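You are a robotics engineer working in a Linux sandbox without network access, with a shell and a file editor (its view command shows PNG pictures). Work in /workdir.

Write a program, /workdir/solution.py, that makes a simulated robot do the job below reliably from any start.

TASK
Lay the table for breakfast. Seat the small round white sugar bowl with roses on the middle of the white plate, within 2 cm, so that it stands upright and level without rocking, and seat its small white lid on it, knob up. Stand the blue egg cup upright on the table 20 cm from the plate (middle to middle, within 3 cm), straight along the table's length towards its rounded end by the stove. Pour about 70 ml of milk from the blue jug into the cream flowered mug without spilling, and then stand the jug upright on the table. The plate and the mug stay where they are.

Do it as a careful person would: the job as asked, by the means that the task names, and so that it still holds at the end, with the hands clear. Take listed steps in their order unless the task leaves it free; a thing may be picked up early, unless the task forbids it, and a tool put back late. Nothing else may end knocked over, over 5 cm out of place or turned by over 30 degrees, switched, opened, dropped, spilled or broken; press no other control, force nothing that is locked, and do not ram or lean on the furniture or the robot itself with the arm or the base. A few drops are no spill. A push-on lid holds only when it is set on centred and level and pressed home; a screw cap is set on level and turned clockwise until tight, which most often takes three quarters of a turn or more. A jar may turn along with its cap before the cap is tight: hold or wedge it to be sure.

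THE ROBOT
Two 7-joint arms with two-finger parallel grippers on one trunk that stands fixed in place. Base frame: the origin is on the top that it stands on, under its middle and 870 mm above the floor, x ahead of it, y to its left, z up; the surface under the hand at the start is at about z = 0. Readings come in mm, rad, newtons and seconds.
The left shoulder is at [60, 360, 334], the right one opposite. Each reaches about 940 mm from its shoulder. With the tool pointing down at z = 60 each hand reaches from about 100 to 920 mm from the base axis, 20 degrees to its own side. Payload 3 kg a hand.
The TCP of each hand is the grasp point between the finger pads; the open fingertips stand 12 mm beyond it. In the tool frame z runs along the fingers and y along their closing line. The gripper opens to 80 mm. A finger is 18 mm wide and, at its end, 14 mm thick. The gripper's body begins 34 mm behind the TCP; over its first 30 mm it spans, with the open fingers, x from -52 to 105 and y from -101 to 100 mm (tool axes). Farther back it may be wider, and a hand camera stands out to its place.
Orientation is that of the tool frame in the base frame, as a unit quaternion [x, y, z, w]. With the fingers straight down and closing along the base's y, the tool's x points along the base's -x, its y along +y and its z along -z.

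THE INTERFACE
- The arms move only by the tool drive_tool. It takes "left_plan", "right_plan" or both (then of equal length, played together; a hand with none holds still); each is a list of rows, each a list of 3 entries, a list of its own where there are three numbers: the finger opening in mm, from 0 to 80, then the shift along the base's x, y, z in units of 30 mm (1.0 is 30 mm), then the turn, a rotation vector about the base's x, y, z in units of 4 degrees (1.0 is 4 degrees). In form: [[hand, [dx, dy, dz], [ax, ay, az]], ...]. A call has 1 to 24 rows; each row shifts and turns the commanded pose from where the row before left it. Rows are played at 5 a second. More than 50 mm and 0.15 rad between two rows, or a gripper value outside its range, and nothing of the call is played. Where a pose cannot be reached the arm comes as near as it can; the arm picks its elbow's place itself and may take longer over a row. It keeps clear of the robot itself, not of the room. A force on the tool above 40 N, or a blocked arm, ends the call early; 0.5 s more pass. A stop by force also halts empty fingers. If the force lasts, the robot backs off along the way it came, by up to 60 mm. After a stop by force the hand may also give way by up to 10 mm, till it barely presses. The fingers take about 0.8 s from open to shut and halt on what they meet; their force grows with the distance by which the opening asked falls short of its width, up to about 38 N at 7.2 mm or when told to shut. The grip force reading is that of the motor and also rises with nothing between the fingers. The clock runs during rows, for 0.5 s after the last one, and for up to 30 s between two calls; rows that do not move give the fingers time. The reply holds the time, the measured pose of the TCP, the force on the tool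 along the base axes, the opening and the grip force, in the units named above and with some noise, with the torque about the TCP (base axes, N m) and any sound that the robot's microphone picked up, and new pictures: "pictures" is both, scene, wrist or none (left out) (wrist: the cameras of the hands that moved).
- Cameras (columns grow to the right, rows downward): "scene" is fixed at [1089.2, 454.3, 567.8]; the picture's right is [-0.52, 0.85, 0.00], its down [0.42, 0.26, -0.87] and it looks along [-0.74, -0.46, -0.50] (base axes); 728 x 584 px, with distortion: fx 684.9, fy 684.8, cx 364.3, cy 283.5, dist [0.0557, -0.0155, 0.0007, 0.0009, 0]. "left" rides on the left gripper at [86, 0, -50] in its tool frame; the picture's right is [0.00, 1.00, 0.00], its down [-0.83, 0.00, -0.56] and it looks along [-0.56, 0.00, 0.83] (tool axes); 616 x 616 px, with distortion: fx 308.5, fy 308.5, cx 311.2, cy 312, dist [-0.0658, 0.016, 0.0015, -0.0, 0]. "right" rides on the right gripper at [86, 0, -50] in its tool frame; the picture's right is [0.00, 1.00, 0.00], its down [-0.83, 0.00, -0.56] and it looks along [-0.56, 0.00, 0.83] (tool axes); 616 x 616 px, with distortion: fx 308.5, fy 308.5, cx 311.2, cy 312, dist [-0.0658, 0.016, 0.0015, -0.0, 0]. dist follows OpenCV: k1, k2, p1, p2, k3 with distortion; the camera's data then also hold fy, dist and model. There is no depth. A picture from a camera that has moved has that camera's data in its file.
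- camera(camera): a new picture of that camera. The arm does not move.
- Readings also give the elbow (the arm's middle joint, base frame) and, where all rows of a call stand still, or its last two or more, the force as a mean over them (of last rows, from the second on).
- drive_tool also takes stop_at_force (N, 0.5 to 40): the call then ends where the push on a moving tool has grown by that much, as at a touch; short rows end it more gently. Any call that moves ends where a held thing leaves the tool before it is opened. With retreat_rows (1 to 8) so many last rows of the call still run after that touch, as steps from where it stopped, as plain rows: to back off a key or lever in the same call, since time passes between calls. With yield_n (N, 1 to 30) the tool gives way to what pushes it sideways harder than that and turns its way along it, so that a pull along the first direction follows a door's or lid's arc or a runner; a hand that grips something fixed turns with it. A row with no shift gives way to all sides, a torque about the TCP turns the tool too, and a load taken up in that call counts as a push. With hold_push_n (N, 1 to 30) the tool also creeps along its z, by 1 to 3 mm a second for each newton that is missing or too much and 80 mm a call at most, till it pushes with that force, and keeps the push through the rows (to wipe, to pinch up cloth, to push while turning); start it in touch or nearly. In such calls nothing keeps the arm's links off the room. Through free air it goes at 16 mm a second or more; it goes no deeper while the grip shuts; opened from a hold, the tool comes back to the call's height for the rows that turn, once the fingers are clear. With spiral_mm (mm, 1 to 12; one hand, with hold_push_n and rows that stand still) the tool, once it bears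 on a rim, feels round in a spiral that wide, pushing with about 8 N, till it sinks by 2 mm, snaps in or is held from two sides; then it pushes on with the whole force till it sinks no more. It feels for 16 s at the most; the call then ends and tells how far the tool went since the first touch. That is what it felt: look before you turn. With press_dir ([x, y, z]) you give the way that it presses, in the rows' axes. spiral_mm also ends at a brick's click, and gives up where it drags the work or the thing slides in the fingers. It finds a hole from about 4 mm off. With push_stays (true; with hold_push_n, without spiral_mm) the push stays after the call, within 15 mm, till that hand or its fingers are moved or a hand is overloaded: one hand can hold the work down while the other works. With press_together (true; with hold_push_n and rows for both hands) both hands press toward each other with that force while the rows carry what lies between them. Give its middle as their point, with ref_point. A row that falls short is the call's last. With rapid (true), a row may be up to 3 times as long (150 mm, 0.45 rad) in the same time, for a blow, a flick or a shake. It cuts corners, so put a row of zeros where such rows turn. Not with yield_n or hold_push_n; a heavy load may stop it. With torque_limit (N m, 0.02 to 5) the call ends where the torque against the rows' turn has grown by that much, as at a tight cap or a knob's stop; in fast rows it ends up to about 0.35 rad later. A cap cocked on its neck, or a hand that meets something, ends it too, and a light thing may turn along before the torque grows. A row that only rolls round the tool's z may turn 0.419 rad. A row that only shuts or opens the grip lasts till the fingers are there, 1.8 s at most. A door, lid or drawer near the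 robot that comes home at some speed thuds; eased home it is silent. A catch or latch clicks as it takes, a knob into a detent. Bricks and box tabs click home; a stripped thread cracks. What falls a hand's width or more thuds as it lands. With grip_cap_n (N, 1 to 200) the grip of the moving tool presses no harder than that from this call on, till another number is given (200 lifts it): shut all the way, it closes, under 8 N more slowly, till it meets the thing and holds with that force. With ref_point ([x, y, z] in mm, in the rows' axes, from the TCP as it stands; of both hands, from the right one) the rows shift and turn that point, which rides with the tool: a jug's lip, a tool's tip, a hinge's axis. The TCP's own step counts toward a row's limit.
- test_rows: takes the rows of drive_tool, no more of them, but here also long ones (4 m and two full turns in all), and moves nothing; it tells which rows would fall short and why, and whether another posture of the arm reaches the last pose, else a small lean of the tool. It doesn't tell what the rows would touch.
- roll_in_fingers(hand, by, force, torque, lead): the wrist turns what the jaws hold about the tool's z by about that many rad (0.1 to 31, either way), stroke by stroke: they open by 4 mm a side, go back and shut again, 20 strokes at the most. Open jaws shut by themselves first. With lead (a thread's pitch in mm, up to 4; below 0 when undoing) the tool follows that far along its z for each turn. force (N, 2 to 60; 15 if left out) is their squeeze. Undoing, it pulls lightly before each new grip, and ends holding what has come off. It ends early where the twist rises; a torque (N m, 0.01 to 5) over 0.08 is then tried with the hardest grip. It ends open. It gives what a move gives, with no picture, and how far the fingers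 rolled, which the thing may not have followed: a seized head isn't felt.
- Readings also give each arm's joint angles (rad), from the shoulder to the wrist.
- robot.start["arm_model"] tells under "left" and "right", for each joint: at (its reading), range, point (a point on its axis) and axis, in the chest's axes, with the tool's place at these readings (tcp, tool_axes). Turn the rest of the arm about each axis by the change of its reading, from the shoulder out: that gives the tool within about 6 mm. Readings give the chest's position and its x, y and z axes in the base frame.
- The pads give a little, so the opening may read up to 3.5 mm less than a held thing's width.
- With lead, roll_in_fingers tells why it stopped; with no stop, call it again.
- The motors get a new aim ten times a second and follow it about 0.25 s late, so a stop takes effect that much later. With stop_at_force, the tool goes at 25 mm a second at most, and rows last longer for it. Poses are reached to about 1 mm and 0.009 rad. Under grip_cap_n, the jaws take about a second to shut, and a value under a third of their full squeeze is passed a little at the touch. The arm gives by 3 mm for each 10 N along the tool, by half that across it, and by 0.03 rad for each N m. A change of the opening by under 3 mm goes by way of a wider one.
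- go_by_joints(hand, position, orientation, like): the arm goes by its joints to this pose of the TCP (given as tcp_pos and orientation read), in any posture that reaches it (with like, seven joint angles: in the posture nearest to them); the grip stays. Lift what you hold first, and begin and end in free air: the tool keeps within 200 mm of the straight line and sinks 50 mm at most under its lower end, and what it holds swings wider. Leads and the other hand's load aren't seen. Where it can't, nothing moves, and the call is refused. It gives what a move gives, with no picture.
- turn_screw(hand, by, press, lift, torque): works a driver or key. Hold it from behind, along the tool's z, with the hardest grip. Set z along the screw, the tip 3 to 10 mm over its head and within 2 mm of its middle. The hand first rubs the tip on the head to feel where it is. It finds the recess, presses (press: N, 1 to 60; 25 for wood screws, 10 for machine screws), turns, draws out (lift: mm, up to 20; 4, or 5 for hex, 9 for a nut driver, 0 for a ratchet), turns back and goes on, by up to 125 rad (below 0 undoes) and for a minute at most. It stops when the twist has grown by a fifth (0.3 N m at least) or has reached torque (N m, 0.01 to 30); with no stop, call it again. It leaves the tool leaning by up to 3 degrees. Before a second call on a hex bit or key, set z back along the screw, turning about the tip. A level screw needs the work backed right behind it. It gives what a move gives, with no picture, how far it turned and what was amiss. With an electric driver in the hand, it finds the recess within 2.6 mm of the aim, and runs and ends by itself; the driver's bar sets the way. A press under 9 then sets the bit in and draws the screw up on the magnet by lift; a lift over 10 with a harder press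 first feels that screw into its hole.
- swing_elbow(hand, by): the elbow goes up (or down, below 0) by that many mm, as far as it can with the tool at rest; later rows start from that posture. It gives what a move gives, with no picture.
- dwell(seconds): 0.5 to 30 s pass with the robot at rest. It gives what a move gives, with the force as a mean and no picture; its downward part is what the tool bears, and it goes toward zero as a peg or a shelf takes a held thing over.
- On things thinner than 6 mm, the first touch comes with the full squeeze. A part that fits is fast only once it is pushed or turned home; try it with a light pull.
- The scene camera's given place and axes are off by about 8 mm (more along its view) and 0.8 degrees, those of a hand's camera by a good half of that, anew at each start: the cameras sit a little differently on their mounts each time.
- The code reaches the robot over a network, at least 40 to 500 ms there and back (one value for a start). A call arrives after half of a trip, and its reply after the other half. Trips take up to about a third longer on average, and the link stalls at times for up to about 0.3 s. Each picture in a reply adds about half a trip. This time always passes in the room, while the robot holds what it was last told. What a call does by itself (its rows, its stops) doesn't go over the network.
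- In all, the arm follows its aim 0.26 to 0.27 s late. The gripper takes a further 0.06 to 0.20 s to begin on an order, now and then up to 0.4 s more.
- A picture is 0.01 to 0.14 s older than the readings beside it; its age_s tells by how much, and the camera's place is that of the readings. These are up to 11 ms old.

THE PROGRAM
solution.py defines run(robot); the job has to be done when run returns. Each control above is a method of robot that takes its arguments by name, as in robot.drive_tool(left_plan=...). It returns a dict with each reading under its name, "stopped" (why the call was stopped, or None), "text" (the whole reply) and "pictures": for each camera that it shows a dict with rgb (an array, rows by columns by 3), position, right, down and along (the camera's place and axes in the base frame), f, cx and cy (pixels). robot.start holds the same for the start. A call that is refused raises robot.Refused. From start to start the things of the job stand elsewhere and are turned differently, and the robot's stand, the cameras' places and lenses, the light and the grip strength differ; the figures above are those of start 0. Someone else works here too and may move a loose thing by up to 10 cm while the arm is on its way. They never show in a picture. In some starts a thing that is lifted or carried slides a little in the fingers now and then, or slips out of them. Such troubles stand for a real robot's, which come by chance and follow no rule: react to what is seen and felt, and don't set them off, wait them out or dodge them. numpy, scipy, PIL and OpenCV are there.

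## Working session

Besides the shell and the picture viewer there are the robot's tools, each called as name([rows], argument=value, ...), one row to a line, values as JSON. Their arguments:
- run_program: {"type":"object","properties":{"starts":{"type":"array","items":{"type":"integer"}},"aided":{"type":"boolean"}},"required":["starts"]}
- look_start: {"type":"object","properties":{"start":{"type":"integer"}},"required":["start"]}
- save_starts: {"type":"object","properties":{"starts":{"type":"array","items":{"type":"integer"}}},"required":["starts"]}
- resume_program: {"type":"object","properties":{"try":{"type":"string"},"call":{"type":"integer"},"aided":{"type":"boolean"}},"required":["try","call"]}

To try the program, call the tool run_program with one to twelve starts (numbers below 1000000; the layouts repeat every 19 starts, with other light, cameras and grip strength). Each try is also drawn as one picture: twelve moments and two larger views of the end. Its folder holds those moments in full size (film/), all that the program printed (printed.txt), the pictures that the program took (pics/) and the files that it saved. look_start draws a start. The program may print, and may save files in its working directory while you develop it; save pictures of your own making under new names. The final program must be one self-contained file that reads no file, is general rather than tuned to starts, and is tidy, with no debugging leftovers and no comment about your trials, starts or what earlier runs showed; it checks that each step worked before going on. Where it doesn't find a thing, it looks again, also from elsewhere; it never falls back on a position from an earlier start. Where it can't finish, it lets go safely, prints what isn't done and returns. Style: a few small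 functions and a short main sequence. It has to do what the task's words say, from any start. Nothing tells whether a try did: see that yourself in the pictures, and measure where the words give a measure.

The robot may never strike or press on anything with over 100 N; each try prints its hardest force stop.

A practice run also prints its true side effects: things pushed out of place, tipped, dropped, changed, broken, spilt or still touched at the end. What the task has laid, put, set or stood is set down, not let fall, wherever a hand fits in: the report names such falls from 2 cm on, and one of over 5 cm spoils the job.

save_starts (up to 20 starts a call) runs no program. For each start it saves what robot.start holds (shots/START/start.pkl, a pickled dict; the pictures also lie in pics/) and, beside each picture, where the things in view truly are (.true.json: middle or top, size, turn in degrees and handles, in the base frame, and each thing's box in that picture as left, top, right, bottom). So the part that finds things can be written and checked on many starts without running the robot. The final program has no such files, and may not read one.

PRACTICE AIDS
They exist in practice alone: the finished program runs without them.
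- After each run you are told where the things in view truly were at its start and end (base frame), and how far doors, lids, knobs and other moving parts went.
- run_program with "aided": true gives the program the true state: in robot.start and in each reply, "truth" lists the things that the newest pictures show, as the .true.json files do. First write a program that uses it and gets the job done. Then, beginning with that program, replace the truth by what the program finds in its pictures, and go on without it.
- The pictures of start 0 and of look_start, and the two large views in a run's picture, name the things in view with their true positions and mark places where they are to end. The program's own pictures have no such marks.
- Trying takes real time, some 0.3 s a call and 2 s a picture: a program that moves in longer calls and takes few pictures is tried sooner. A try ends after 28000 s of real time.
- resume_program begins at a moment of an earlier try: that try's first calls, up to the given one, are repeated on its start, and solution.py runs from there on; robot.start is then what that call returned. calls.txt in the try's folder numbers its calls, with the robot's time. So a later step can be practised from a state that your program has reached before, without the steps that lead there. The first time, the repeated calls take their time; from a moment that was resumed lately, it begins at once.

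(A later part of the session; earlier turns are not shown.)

```bash
cd /workdir; ls; wc -l src/*.py
```

```text
__pycache__
dev
pics
runs
shots
solution.py
src
src_v1
src_v2
start0
  250 src/a_motion.py
  124 src/b_plan.py
  224 src/c_see.py
  250 src/d_job.py
  848 total
```

```bash
cd /workdir; cat src/a_motion.py src/b_plan.py
```

```text
"""Lay the table for breakfast: bowl on the plate, lid on the bowl, egg cup beside the plate, milk in the mug.

Lengths are in mm and angles in degrees. A pose is a 4 x 4 matrix in the base frame. A thing's pose lies under
its upright axis, with x towards the jug's spout, the mug's handle or one of the bowl's handles.
"""
from collections import namedtuple
from itertools import product

import cv2
import numpy as np
from scipy.ndimage import maximum_filter1d
from scipy.spatial.transform import Rotation as Rot, Slerp

STEPS = ('bowl', 'lid', 'cup', 'milk')
STANDS_BY = {'bowl': 'plate', 'lid': 'bowl', 'cup': 'plate'}
# The radius and the height of the room that each thing takes up.
SIZES = {'plate': (100, 20), 'bowl': (55, 78), 'lid': (40, 42), 'cup': (26, 62), 'jug': (42, 100), 'mug': (37, 64)}
# The radius and the height of the ring by which each thing is found.
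RIMS = {'plate': (99.9, 19.3), 'bowl': (37.4, 78.7), 'covered bowl': (40, 80), 'lid': (40, 5),
        'cup': (23, 61.7), 'jug': (29.5, 100), 'mug': (32.9, 62.3)}
# Height of the pads' middle on the thing, the opening that they come with, and the width that they then hold.
Hold = namedtuple('Hold', 'z opening least most')
HOLDS = {'bowl': Hold(62.5, 80, 65, 78), 'lid': Hold(38, 36, 1.5, 19), 'cup': Hold(46.5, 80, 42, 54),
         'jug': Hold(84, 80, 55, 70), 'jug wall': Hold(82, 24, 2.5, 10)}
PLATE_WELL, LID_SEAT, JUG_LIP, CUP_DISTANCE = 6, 75, (39, 0, 100), 200
LIFT, CARRY_HEIGHT, CLEAR_HEIGHT, HOVER = 30, 140, 210, 50
MILK_ML, NEWTONS_PER_ML, ML_PER_DEGREE = 70, 0.0101, 5

# The jug, and the hand with its wrist, as balls in their own frames (x, y, z, radius).
JUG = np.array([(0, 0, 42, 38), (0, 0, 26, 34), (-50, 0, 60, 28)])
HAND = np.array([(0, y, -64, 32) for y in (-72, -36, 0, 36, 72)]
                + [(80, 0, -58, 28), (-32, 0, -56, 24), (0, 0, -120, 55), (0, 0, -180, 60), (0, 0, -240, 60)])
# The pole between the arms, and their bases, as upright cylinders (x, y, radius, bottom, top).
POLE = [(-12, 0, 50, 0, 125), (30, 0, 32, 80, 120),
        *[(-0.18 * z, 0, 26, z - 40, z + 40) for z in range(160, 800, 80)]]
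BASES = [(x, y, radius, 0, top) for x, radius, top in ((60, 92, 400), (-20, 92, 150)) for y in (360, -360)]


class Setback(Exception):
    """A step did not go as it should."""


def frame(x=0, y=0, z=0, yaw=0, tilt=0):
    """The pose that is shifted, turned about z and then tilted about its own y."""
    pose = np.eye(4)
    pose[:3, :3] = Rot.from_euler('ZY', [yaw, tilt], degrees=True).as_matrix()
    pose[:3, 3] = x, y, z
    return pose


def raised(pose, by):
    return frame(z=by) @ pose


def heading(pose):
    return np.degrees(np.arctan2(pose[1, 0], pose[0, 0]))


def turn_between(first, last):
    return (heading(last) - heading(first) + 180) % 360 - 180


def apart(first, last):
    return np.linalg.norm(first[:3, 3] - last[:3, 3])


def steps_between(poses):
    """The shifts and the turns (rotation vectors) from each pose to the next."""
    poses = np.asarray(poses)
    turns = Rot.from_matrix(poses[1:, :3, :3] @ poses[:-1, :3, :3].transpose(0, 2, 1))
    return np.diff(poses[:, :3, 3], axis=0), turns.as_rotvec(degrees=True)


def eased(poses, step, turn):
    """Poses at most a step and a turn apart along the given ones, starting and ending slowly."""
    poses = np.asarray(poses)
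    shifts, turns = (np.linalg.norm(part, axis=1) for part in steps_between(poses))
    marks = np.r_[0, np.cumsum(np.maximum(shifts / step, turns / turn) + 1e-6)]
    times = np.cumsum([0, 1 / 3, 2 / 3] + [1] * int(marks[-1] - 1) + [2 / 3, 1 / 3])
    times = np.minimum(times / times[-1], 1) * marks[-1]
    path = np.tile(np.eye(4), (len(times), 1, 1))
    path[:, :3, :3] = Slerp(marks, Rot.from_matrix(poses[:, :3, :3]))(times).as_matrix()
    path[:, :3, 3] = np.transpose([np.interp(times, marks, poses[:, axis, 3]) for axis in range(3)])
    return path


class Chain:
    """The kinematics of one arm, for many postures at once."""

    def __init__(self, model, chest):
        self.at, self.axes = np.array(model['at']), np.array(model['axis'])
        self.points, self.tcp = np.add(model['point'], chest), np.add(model['tcp'], chest)
        self.tool = np.transpose(model['tool_axes'])
        self.low, self.high = np.transpose(model['range'])
        self.low[3] = 0.5  # short of a straight elbow
        self.shoulder = self.points[0]

    def forward(self, joints):
        turn, shift, points, axes = np.tile(np.eye(3), (len(joints), 1, 1)), 0, [], []
        for angle, point, axis in zip((joints - self.at).T[..., None, None], self.points, self.axes):
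            points.append(turn @ point + shift)
            axes.append(turn @ axis)
            cross = np.cross(np.eye(3), axis)
            turn = turn @ (np.eye(3) + np.sin(angle) * cross + (1 - np.cos(angle)) * (cross @ cross))
            shift = points[-1] - turn @ point
        return turn @ self.tcp + shift, turn @ self.tool, np.stack(points, 1), np.stack(axes, 1)

    def elbow_up(self, poses):
        """Plain postures from which to solve for the poses."""
        wrist = poses[:, :3, 3] - 210 * poses[:, :3, 2] - self.shoulder
        bearing, sense = np.arctan2(wrist[:, 1], wrist[:, 0]), self.axes[0, 2]
        roll = sense * (bearing - np.arctan2(-poses[:, 0, 1], poses[:, 1, 1]))
        middle = (self.low[6] + self.high[6]) / 2
        joints = np.tile([0, 0, 0, 2.1, 0, 1.2, 0], (len(poses), 1))
        joints[:, 0], joints[:, 6] = sense * bearing, (roll - middle + np.pi) % (2 * np.pi) + middle - np.pi
        return joints

    def solve(self, poses, joints, rounds):
        """Joint angles for the poses, the joints' places, and the margin (rad) to the limits (-1: out of reach)."""
        for left in range(rounds, 0, -1):
            tcp, tool, points, axes = self.forward(joints)
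            twist = np.cross(tool, poses[:, :3, :3], axis=1).sum(2) / 2
            error = np.c_[(poses[:, :3, 3] - tcp) / 300, twist]
            rates = np.concatenate([np.cross(axes, tcp[:, None] - points) / 300, axes], 2)
            offset = (2 * joints - self.low - self.high) / (self.high - self.low)
            drift = -(0.3 * offset ** 7 + joints * [0, 0, 0.15, 0, 0.05, 0, 0]) * (left > 3)
            need = error - np.einsum('nji,nj->ni', rates, drift)
            damped = rates.transpose(0, 2, 1) @ rates + 1e-3 * np.eye(6)
            change = drift + (rates @ np.linalg.solve(damped, need[..., None]))[..., 0]
            change /= np.maximum(1, abs(change).max(1, keepdims=True) / 0.4)
            joints = np.clip(joints + change, self.low, self.high)
        margin = np.minimum(joints - self.low, self.high - joints).min(1)
        return joints, points, np.where(np.linalg.norm(error, axis=1) < 0.01, margin, -1)

    def posture(self, pose):
        return self.solve(pose[None], self.elbow_up(pose[None]), 40)[0][0]


class Arm:
    """One arm with its fingers and camera."""

    def __init__(self, robot, side):
        self.robot, self.side, self.reply = robot, side, robot.start
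        self.chain = Chain(robot.start['arm_model'][side], robot.start['chest position'])
        self.outward = np.sign(self.chain.shoulder[1])
        self.opening, self.camera_shift = 80, None

    def read(self, name):
        return self.reply[f'{self.side}_{name}']

    @property
    def pose(self):
        pose = frame(*self.read('tcp_pos'))
        pose[:3, :3] = Rot.from_quat(self.read('orientation')).as_matrix()
        return pose

    def is_at(self, pose):
        shift, twist = steps_between([self.pose, pose])
        return np.linalg.norm(shift) < 8 and np.linalg.norm(twist) < 3

    def plan(self, poses):
        return [[self.opening, list(shift / 30), list(turn / 4)] for shift, turn in zip(*steps_between(poses))]

    def drive(self, rows, **options):
        self.reply = self.robot.drive_tool(**{f'{self.side}_plan': rows}, **options)
        return self.reply['stopped']

    def travel(self, poses, step, turn, **options):
        """Go along the poses and tell why the arm stopped, if it did."""
        path = eased([self.pose, *poses], step, turn)
        for first in range(0, len(path) - 1, 24):
            part = path[first:first + 25]
            if self.drive(self.plan(part), **options):
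                return self.reply['stopped']
            if not self.is_at(part[-1]):
                return 'it fell short'
        return None

    def move(self, *poses, step=30, turn=6, **options):
        why = self.travel(poses, step, turn, **options)
        if why:
            raise Setback(f'the {self.side} arm stopped: {why}')

    def touch(self, *poses, force):
        """Go slowly along the poses till the hand meets something; tell how far above the last one it ended."""
        why = self.travel(poses, 20, 4, stop_at_force=force)
        if why and 'as was asked' not in why:
            raise Setback(f'the {self.side} arm stopped: {why}')
        return self.pose[2, 3] - poses[-1][2, 3]

    def can_follow(self, poses):
        reply = self.robot.test_rows(**{f'{self.side}_plan': self.plan([self.pose, *poses])})
        return not any('fall short' in key for key in reply)

    def swing(self, pose):
        """A way to the pose on which the joints turn evenly."""
        postures = np.linspace(self.read('joint angles'), self.chain.posture(pose), 6)[1:-1]
        tcp, tool, _, _ = self.chain.forward(postures)
        return [*np.block([[tool, tcp[..., None]], [np.tile([0, 0, 0, 1], (len(tcp), 1, 1))]]), pose]

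    def jump(self, pose):
        """Go through free air to the pose, with the elbow up."""
        try:
            self.reply = self.robot.go_by_joints(hand=self.side, position=list(pose[:3, 3]),
                                                 orientation=list(Rot.from_matrix(pose[:3, :3]).as_quat()),
                                                 like=list(self.chain.posture(pose)))
        except self.robot.Refused:
            self.move(*self.swing(pose), step=45, turn=8)
        if not self.is_at(pose):
            raise Setback(f'the {self.side} arm stopped on its way')

    def park(self):
        pose = frame(330, 400 * self.outward, 620, 90 * self.outward, 195)
        if not self.is_at(pose):
            self.jump(pose)
        if self.read('width') < 78:
            self.fingers(80)

    def fingers(self, opening, **options):
        self.opening = opening
        self.drive([[opening, [0, 0, 0], [0, 0, 0]]], **options)

    def holds(self, name):
        return self.opening == 0 and HOLDS[name].least < self.read('width') < HOLDS[name].most

    def weigh(self, seconds):
        self.reply = self.robot.dwell(seconds=seconds)
        if np.hypot(*self.read('mean force')[:2]) > 0.7:
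            raise Setback(f'something pushes against the {self.side} hand')
        return -self.read('mean force')[2]

    def picture(self):
        return self.robot.camera(camera=self.side)['pictures'][self.side]

    def view(self):
        return View(self.picture(), self.camera_shift)

    def look_around(self, shift):
        """Views of the table from the parking place and two more; the first ones also calibrate the camera."""
        shots = [(self.picture(), self.pose)]
        for y in (410, 130):
            self.jump(frame(385 + shift, (y - shift) * self.outward, 420, 0, 206 - shift / 10))
            shots.append((self.picture(), self.pose))
        self.park()
        if self.camera_shift is None:
            self.camera_shift = camera_shift(shots)
        return [View(picture, self.camera_shift) for picture, _ in shots]



def grasps(hold):
    """The ways to take a hold, as tool poses in the thing's frame, each with a cost."""
    if hold == 'jug wall':  # beside the handle, with the hand leaning back from the mug
        ways = [(28.5, 141 * side, 90 * side, 20, 0) for side in (1, -1)]
    else:  # from two sides, clear of any handles
        offs = {'bowl': (0, 25, -25, 50, -50), 'jug': (0, 30, -30)}.get(hold, range(0, 180, 30))
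        ways = [(0, 0, half + off, lean, abs(off) / 200 * (hold in ('bowl', 'jug')))
                for half, off, lean in product((0, 180), offs, (0, 15, -15, 25, -25, 33, -33))]
    return [(frame(yaw=bearing) @ frame(radius, 0, HOLDS[hold].z, spin, 180 + lean) @ frame(z=-3.5),
             cost + (lean / 55) ** 2) for radius, bearing, spin, lean, cost in ways]


def cylinders(things, but=None):
    """The room that the things take up, as upright cylinders (x, y, radius, bottom, top)."""
    bodies = [(name, *pose[:2, 3], SIZES[name][0], 0, pose[2, 3] + SIZES[name][1]) for name, pose in things.items()]
    handles = [(name, *(things[name] @ (x, 0, 0, 1))[:2], 22, 0, top)
               for name, x, top in (('jug', -56, 93), ('mug', 54, 60))]
    return [body for name, *body in bodies + handles if name != but]


def gap(centres, radii, obstacles):
    """For each set of balls, the least distance to the upright cylinders."""
    x, y, radius, bottom, top = np.transpose(obstacles)
    beside = np.hypot(centres[..., :1] - x, centres[..., 1:2] - y) - radius
    off = np.maximum(centres[..., 2:] - top, bottom - centres[..., 2:])
    return (np.hypot(np.maximum(beside, 0), np.maximum(off, 0)).min(2) - radii).min(1)


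def carries(start, end, turn, obstacles):
    """Ways for a thing from the start to over the end, with their costs: straight or bent away from the robot,
    and either just above what stands near the way or high enough for the hand to pass over it all."""
    shares = np.linspace(0, 1, 25)
    x, y, radius, _, top = np.transpose(obstacles)
    for bend in (0, 130):
        points = np.linspace(start[:2, 3], end[:2], len(shares)) + np.outer(np.sin(np.pi * shares), (bend, 0))
        near = np.hypot(points[:, :1] - x, points[:, 1:] - y) < radius + 90
        low = LIFT + maximum_filter1d((top * near).max(1), 7)
        for heights in (low, np.maximum(low, CARRY_HEIGHT)):
            way = [frame(*points[at], heights[at], heading(start) + turn * shares[at]) for at in range(0, 25, 4)]
            yield [start, *way], abs(turn) / 1500 + bend / 2000 + heights.mean() / 700


def put_routes(things, name, goal, turns=(0, 60, -60, 120, -120, 180, -180)):
    """Ways to set a thing down at a place, with their costs."""
    return [(way + [frame(*goal, heading(way[-1]))], cost)
            for turn in turns for way, cost in carries(things[name], goal, turn, cylinders(things, name))]


def pouring_pose(mug, yaw, tilt):
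    """The jug's pose at a tilt, with its lip just before the mug's middle and lower the more it tilts."""
    height = np.interp(tilt, [0, 25, 50, 58, 68], [195, 160, 114, 103, 94])
    return frame(*mug + (0, 0, height), yaw) @ frame(-8, tilt=tilt) @ frame(*np.negative(JUG_LIP))


def pour_routes(things, start, turns=range(-180, 181, 15)):
    """Ways to pour, which start to tilt the jug over the mug or, where room is short, to one side of it."""
    mug, obstacles = things['mug'][:3, 3], cylinders(things, 'jug')
    routes, tilts = [], (0, 12, 25, 33, 42, 47, 52, 58, 64, 70, 77)
    asides = [np.zeros(3)] + [(frame(yaw=yaw) @ (150, 0, 20, 1))[:3] for yaw in range(-90, 91, 45)]
    for turn, aside in product(turns, asides):
        poses = np.array([pouring_pose(mug + aside * np.interp(tilt, [0, 25, 52], [1, 0.75, 0]),
                                       heading(start) + turn, tilt) for tilt in tilts])
        if gap(placed(JUG, poses), JUG[:, 3], obstacles + POLE + BASES).min() > 8:
            routes += [(way + list(poses[2::2]), cost + 0.2 * aside.any())
                       for way, cost in carries(start, poses[0, :3, 3], turn, obstacles)]
    return routes


def placed(balls, poses):
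    """The balls' centres in the base frame, for each pose of what they belong to."""
    return balls[:, :3] @ poses[:, :3, :3].transpose(0, 2, 1) + poses[:, None, :3, 3]


def ease(arm, paths, opening, obstacles, wall):
    """How easily the arm follows each path of tool poses: 1 with room to spare, 0 or less if it cannot."""
    fingers = [(0, side * (opening / 2 + out), z, 12) for side in (1, -1) for out, z in ((5, 0), (16, -22))]
    balls = np.r_[HAND, fingers]
    x, y, z = arm.chain.shoulder
    body = POLE + [(x, -y, 70, 0, 750), (x + 33, -y * 0.82, 60, z - 60, z + 60),
                   (x - 70, -y, 80, 0, 120), (x - 70, y, 80, 0, 120)]
    score, alive, joints = np.ones(len(paths)), np.arange(len(paths)), arm.chain.elbow_up(paths[:, 0])
    for index in range(paths.shape[1]):
        joints, points, margin = arm.chain.solve(paths[alive, index], joints, 8 if index else 20)
        hand, before = (placed(balls, paths[alive, at]) for at in (index, max(index - 1, 0)))
        centres = np.concatenate([hand, np.linspace(points[:, 3], points[:, 5], 5, axis=1)], 1)
        radii = np.r_[balls[:, 3], [62] * 5]
        room = np.min([gap(centres, radii, obstacles), gap((hand + before) / 2, balls[:, 3], obstacles),
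                       (centres[..., 2] + 5 - radii).min(1),
                       (wall[2] - centres[..., :2] @ wall[:2] - radii).min(1)], axis=0)
        near_self = np.min([gap(centres, radii, body), gap(hand, balls[:, 3], [(x, y, 70, 0, z)]),
                            np.hypot(points[:, 5, 0] - x, points[:, 5, 1] - y) - 175], axis=0)
        score[alive] = np.min([score[alive], (margin + 0.02) / 0.2, room / 25, (near_self + 10) / 45], axis=0)
        alive, joints = alive[score[alive] > 0], joints[score[alive] > 0]
    return score


def over(poses):
    """Where the tool starts and ends a reach for a thing: above all things and clear of the robot."""
    poses = poses @ frame(z=-HOVER)
    poses[..., :3, 3] = np.maximum(poses[..., :3, 3], (190, -np.inf, CLEAR_HEIGHT))
    return poses


Plan = namedtuple('Plan', 'score arm hold grasp route')


def plans(arms, hold, routes, obstacles, wall, few=6):
    """For each arm and grasp the easiest few of the routes, the best first."""
    if not routes:
        return []
    routes, costs = (np.array(part) for part in zip(*routes))
    holds, found = grasps(hold), []
    paths = np.concatenate([routes @ grasp for grasp, _ in holds])
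    paths = np.concatenate([over(paths[:, :1]), paths], axis=1)
    for arm in arms:
        scores = ease(arm, paths, HOLDS[hold].opening, obstacles, wall).reshape(len(holds), len(routes))
        scores = np.where(scores > 0, scores - costs, -np.inf)
        for row, (grasp, cost) in zip(scores, holds):
            found += [Plan(row[index] - cost, arm, hold, grasp, routes[index])
                      for index in np.argsort(-row)[:few] if np.isfinite(row[index])]
    return sorted(found, key=lambda plan: -plan.score)
```

```bash
cd /workdir; cat src/c_see.py
```

```text
def circle(radius, z, spout=0):
    angles = np.linspace(-np.pi, np.pi, 121)
    radius = radius + spout * np.exp(-(angles / 0.345) ** 2)
    return np.c_[radius * np.cos(angles), radius * np.sin(angles), z + 0 * angles]


def rim(kind):
    return circle(*RIMS[kind], spout=8 * (kind == 'jug')), 0


def handle(corners, radius):
    return [([(x, 0, z) for x, z in corners], beside) for beside in (radius, -radius)]


def outline(*lines):
    """Cut lines (corners, how far beside them their edge shows) into short pieces: both ends and that distance."""
    pieces = []
    for corners, beside in lines:
        marks = np.r_[0, np.cumsum(np.linalg.norm(np.diff(corners, axis=0), axis=1))]
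        cuts = np.linspace(0, marks[-1], int(marks[-1] / 3) + 2)
        points = np.transpose([np.interp(cuts, marks, axis) for axis in np.transpose(corners)])
        pieces += [(first, last, beside) for first, last in zip(points, points[1:])]
    return [np.array(part) for part in zip(*pieces)]


BOWL_BODY = [(circle(26, 25), 21.5), *handle([(40, 75), (45.5, 74), (44.5, 50), (51.5, 31)], 2.4)]
OUTLINES = {  # a rim counts twice against the rest
    'plate': outline(rim('plate')),
    'bowl': outline(*[rim('bowl')] * 2, *BOWL_BODY),
    'covered bowl': outline(*[rim('covered bowl')] * 2, *BOWL_BODY),
    'lid': outline(rim('lid')),
    'cup': outline(*[rim('cup')] * 2, (circle(8.8, 42.7), 15), (circle(20.5, 0), 0)),
    'mug': outline(*[rim('mug')] * 2, (circle(34.4, 7), 0),
                   *handle([(38, 52), (54, 52), (65, 46), (68, 33), (62, 19), (49, 12)], 5.6)),
    'jug': outline(*[rim('jug')] * 2, (circle(8, 34), 29),
                   *handle([(-36, 85), (-49, 88), (-63, 82), (-72, 65), (-67, 47), (-53, 31), (-41, 27)], 6))}
# How far each way a thing with a handle must be turned to show all its looks.
TURNS = {'bowl': 90, 'covered bowl': 90, 'mug': 180, 'jug': 180}
# The edges of the open finger pads, in the tool frame.
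PADS = outline(*[([(x, side * y, z) for x, y, z in line], 0) for side in (1, -1) for line in (
    [(8.8, 42, 10.2), (8.8, 48, 10.2)], [(8.8, 49.5, 8), (8.8, 49.5, -4.5)], [(8.8, 41, -4.9), (8.8, 49, -4.9)],
    [(7, 48.5, -4.9), (-7, 48.5, -4.9)], [(-8.8, 41, -4.9), (-8.8, 47.5, -4.9)])])


def edges(colours):
    """The edges of brightness and tint in a picture, as vectors at twice their angle: of length 1 unless faint."""
    colours = cv2.GaussianBlur(3 * colours - 2 * colours.mean(2, keepdims=True), (0, 0), 0.9)
    slopes = cv2.Sobel(colours, -1, 1, 0) + 1j * cv2.Sobel(colours, -1, 0, 1)
    doubled = (slopes ** 2).mean(2) / ((abs(slopes) ** 2).mean(2) + 0.075 ** 2)
    return np.dstack([doubled.real, doubled.imag]).astype(np.float32)


def sample(image, pixels, border=cv2.BORDER_CONSTANT):
    """The image at a table of pixels, given as complex numbers."""
    return cv2.remap(image, np.float32(pixels.real), np.float32(pixels.imag), cv2.INTER_LINEAR, borderMode=border)


def grid(*spans):
    return np.stack(np.meshgrid(*spans, indexing='ij'), -1)


def shifted(pose, reach, step):
    """The pose shifted over a grid that reaches so far along its own x, y and z."""
    offsets = grid(*(step * np.arange(-int(far / step), int(far / step) + 1) for far in reach)).reshape(-1, 3)
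    poses = np.tile(pose, (len(offsets), 1, 1))
    poses[:, :3, 3] += offsets @ pose[:3, :3].T
    return poses


class View:
    """A picture from a hand's camera, which sits off its given place by a shift along its own axes."""

    def __init__(self, picture, shift):
        self.colours = np.log(picture['rgb'] + np.float32(20))
        self.edges = edges(self.colours)
        self.white = np.percentile(self.colours[:400], 80, axis=(0, 1))
        self.axes = np.array([picture[key] for key in ('right', 'down', 'along')])
        self.position, self.dist = picture['position'] + shift @ self.axes, picture['dist']
        self.focal, self.centre = picture['f'], complex(picture['cx'] - 0.5, picture['cy'] - 0.5)

    def project(self, points):
        """The points' pixels as complex numbers, and the pixels per mm there."""
        right, down, depth = np.moveaxis((points - self.position) @ self.axes.T, -1, 0)
        depth = np.maximum(depth, np.hypot(right, down) / 1.8 + 1)
        x, y, (k1, k2, p1, p2, k3) = right / depth, down / depth, self.dist
        r2 = x * x + y * y
        gain = 1 + r2 * (k1 + r2 * (k2 + r2 * k3)) + 2 * (p1 * y + p2 * x)
        return self.centre + self.focal * ((x + 1j * y) * gain + complex(p2, p1) * r2), self.focal / depth

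    def shows(self, points):
        """Whether the points lie in the picture, ahead of the fingers."""
        pixels = self.project(points)[0]
        return (0 < pixels.real) & (pixels.real < self.colours.shape[1]) & (0 < pixels.imag) & (pixels.imag < 430)

    def unhidden(self, pieces, pose, centre, radius):
        """The pieces of an outline that lie in the picture and not behind a ball."""
        points = placed(pieces[0], pose[None])[0]
        rays = points - self.position
        misses = np.linalg.norm(np.cross(rays, centre - self.position), axis=1) / np.linalg.norm(rays, axis=1)
        return [part[self.shows(points) & (misses > radius)] for part in pieces]

    def shades(self, points):
        """The logarithms of the colours at a table of points, against the white of the table."""
        return sample(self.colours, self.project(points)[0], cv2.BORDER_REPLICATE) - np.float32(self.white)

    def support(self, pieces, poses):
        """How well the picture's edges follow an outline in each of the poses."""
        if len(poses) > 4000:
            return np.concatenate([self.support(pieces, part) for part in np.array_split(poses, 2)])
        (first, scale), (last, _) = (self.project(placed(ends, poses)) for ends in pieces[:2])
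        across = 1j * (last - first) / (abs(last - first) + 1e-6)
        found = sample(self.edges, (first + last) / 2 + across * pieces[2] * scale)
        return (found[..., 0] * (across ** 2).real + found[..., 1] * (across ** 2).imag).mean(1)

    def fit(self, pieces, pose, reach):
        """Shift the pose to where the outline fits best, and tell how well it fits."""
        step = 1.5 / self.project(pose[:3, 3])[1]
        for reach, step in ((reach, step), (np.minimum(reach, step), step / 4)):
            poses = shifted(pose, reach, step)
            scores = self.support(pieces, poses)
            pose = poses[scores.argmax()]
        return pose, scores.max()


def camera_shift(shots):
    """How a camera sits off its given place, from where the open finger pads show in (picture, tool pose) pairs."""
    views, shift = [(View(picture, np.zeros(3)), tool) for picture, tool in shots], np.zeros(3)
    for reach, step in ((16, 0.7), (1, 0.15)):
        trials = shift + shifted(frame(), [reach] * 3, step)[:, :3, 3] * (1, 1, 1.6)
        scores = 0
        for view, tool in views:
            poses = np.tile(tool, (len(trials), 1, 1))
            poses[:, :3, 3] -= trials @ view.axes
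            scores += view.support(PADS, poses)
        shift = trials[scores.argmax()]
    return shift


def locate(views, kind, guess, reach, turn):
    """The pose near a guess that fits the views best, and how well it fits the two clearest of them."""
    pieces, poses = OUTLINES[kind], [guess] * len(views)
    sides = [frame(), frame(yaw=180)] if 'bowl' in kind else [frame()]  # one of its two handles may be hidden
    for reach, turn in ((reach, turn), (np.minimum(reach, 3), min(turn, 6)), (np.minimum(reach, 1), 0)):
        poses, scores = zip(*(view.fit(pieces, pose, reach) for view, pose in zip(views, poses)))
        yaws = np.linspace(-turn, turn, 1 + min(4 * turn, 120))
        turns = np.array([frame(yaw=yaw) for yaw in yaws])
        fits = sum(np.max([view.support(pieces, pose @ turns @ side) for side in sides], axis=0)
                   for view, pose in zip(views, poses))
        best = np.argmax(fits - 0.03 * abs(yaws) / max(turn, 15))  # of turns that fit alike, the least
        poses = [pose @ turns[best] for pose in poses]
    return np.average(poses, 0, np.maximum(scores, 0.01) ** 2), np.mean(sorted(scores)[-2:])


def rim_spots(views, kind):
    """The likeliest places on the table for a thing, going by its rim alone."""
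    radius, height = RIMS[kind]
    cells = grid(np.arange(-140, 720, 2), np.arange(-900, 900, 2), [height])[:, :, 0]
    around = grid(*[np.arange(-52, 53)] * 2) @ (2j, 2)
    ring = np.exp(-((abs(around) - radius) / 2) ** 2)
    ring = ring / ring.sum() * np.exp(2j * np.angle(around))
    votes = []
    for view in views:
        found = edges(view.shades(cells)) * view.shows(cells)[..., None]
        vote = cv2.filter2D(found[..., 0], -1, ring.real) + cv2.filter2D(found[..., 1], -1, ring.imag)
        votes.append(cv2.dilate(vote, np.ones((5, 5))))
    total = cv2.GaussianBlur(np.sort(votes, axis=0)[-3:].sum(0), (0, 0), 1.5)
    peaks = total == cv2.dilate(total, np.ones((25, 25)))
    return list(cells[peaks][np.argsort(-total[peaks])[:5], :2])


def colours_suit(views, kind, pose):
    """The jug and the egg cup are blue and nothing else is; the open bowl is dark inside and the lid is not."""
    radius, height = RIMS[kind]
    body = placed(np.concatenate([circle(radius * 0.8, height * share) for share in (0.2, 0.5, 0.8)]), pose[None])
    mouth = placed(np.concatenate([circle(radius * share, height) for share in (0.2, 0.5, 0.7)]), pose[None])
    blue = np.mean([view.shades(body) @ (-1, 0, 1) > 0.4 for view in views])
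    dark = np.percentile([np.percentile(view.shades(mouth)[..., 1], 20) for view in views], 20) < -0.62
    if kind in ('jug', 'cup'):
        return blue > 0.07
    return blue < 0.15 and dark == {'bowl': True, 'covered bowl': False, 'lid': False}.get(kind, dark)


def sightings(views, kind, plate):
    """The places where a kind of thing may stand, on the table or on the plate, each with how well it fits."""
    middle = [] if plate is None else [plate[:2, 3]]
    spots = [] if kind == 'covered bowl' else rim_spots(views, kind)
    for spot in spots + middle * ('bowl' in kind):
        guess = frame(*spot, PLATE_WELL * any(np.hypot(*(spot - at)) < 70 for at in middle))
        seen_in = [view for view in views if view.shows(raised(guess, 50)[:3, 3])]
        if len(seen_in) > 1:
            pose, score = locate(seen_in, kind, guess, (8, 8, 0), TURNS.get(kind, 0))
            if score > (0.45 if 'bowl' in kind else 0.58) and colours_suit(seen_in, kind, pose):
                yield score, kind, pose


def find_things(views):
    """The poses of the things that the views show, by name."""
    things = {}
    for kinds in (['plate'], ['jug'], ['cup'], ['mug', 'bowl', 'covered bowl'], ['lid']):
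        found = [sighting for kind in kinds for sighting in sightings(views, kind, things.get('plate'))]
        for _, kind, pose in sorted(found, key=lambda sighting: -sighting[0]):
            names = {'bowl': pose, 'lid': raised(pose, LID_SEAT)} if kind == 'covered bowl' else {kind: pose}
            taken = [other for name, other in things.items() if name != 'plate']
            if not names.keys() & things.keys() and all(np.hypot(*(pose - other)[:2, 3]) > 55 for other in taken):
                things.update(names)
    return things


def find_square_end(views):
    """The table's square end, where its whole width stops along one line: the way out over it, and how far it is."""
    found = []
    for view, yaw in product(views, [side + off for side in (90, -90) for off in range(-20, 21)]):
        way = frame(yaw=yaw)[:3, 0]
        outward = np.arange(250, 1000, 3)
        points = (330, 0, 0) + grid(outward, np.arange(-150, 151, 15)) @ [way, np.cross(way, (0, 0, 1))]
        light = np.clip(view.shades(points).mean(2), -0.8, -0.2)
        drop = (light[:-2] - light[2:] + light[:-2] - np.roll(light, -10, 0)[:-2]) * view.shows(points)[2:]
        steps = np.sort(drop, axis=1)[:, :-2].mean(1)
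        found.append((steps.max(), way[:2], outward[steps.argmax() + 1] + 330 * way[0]))
    step, way, distance = max(found, key=lambda end: end[0])
    if step < 0.3:
        raise Setback("the table's ends are not seen")
    return way, distance
```

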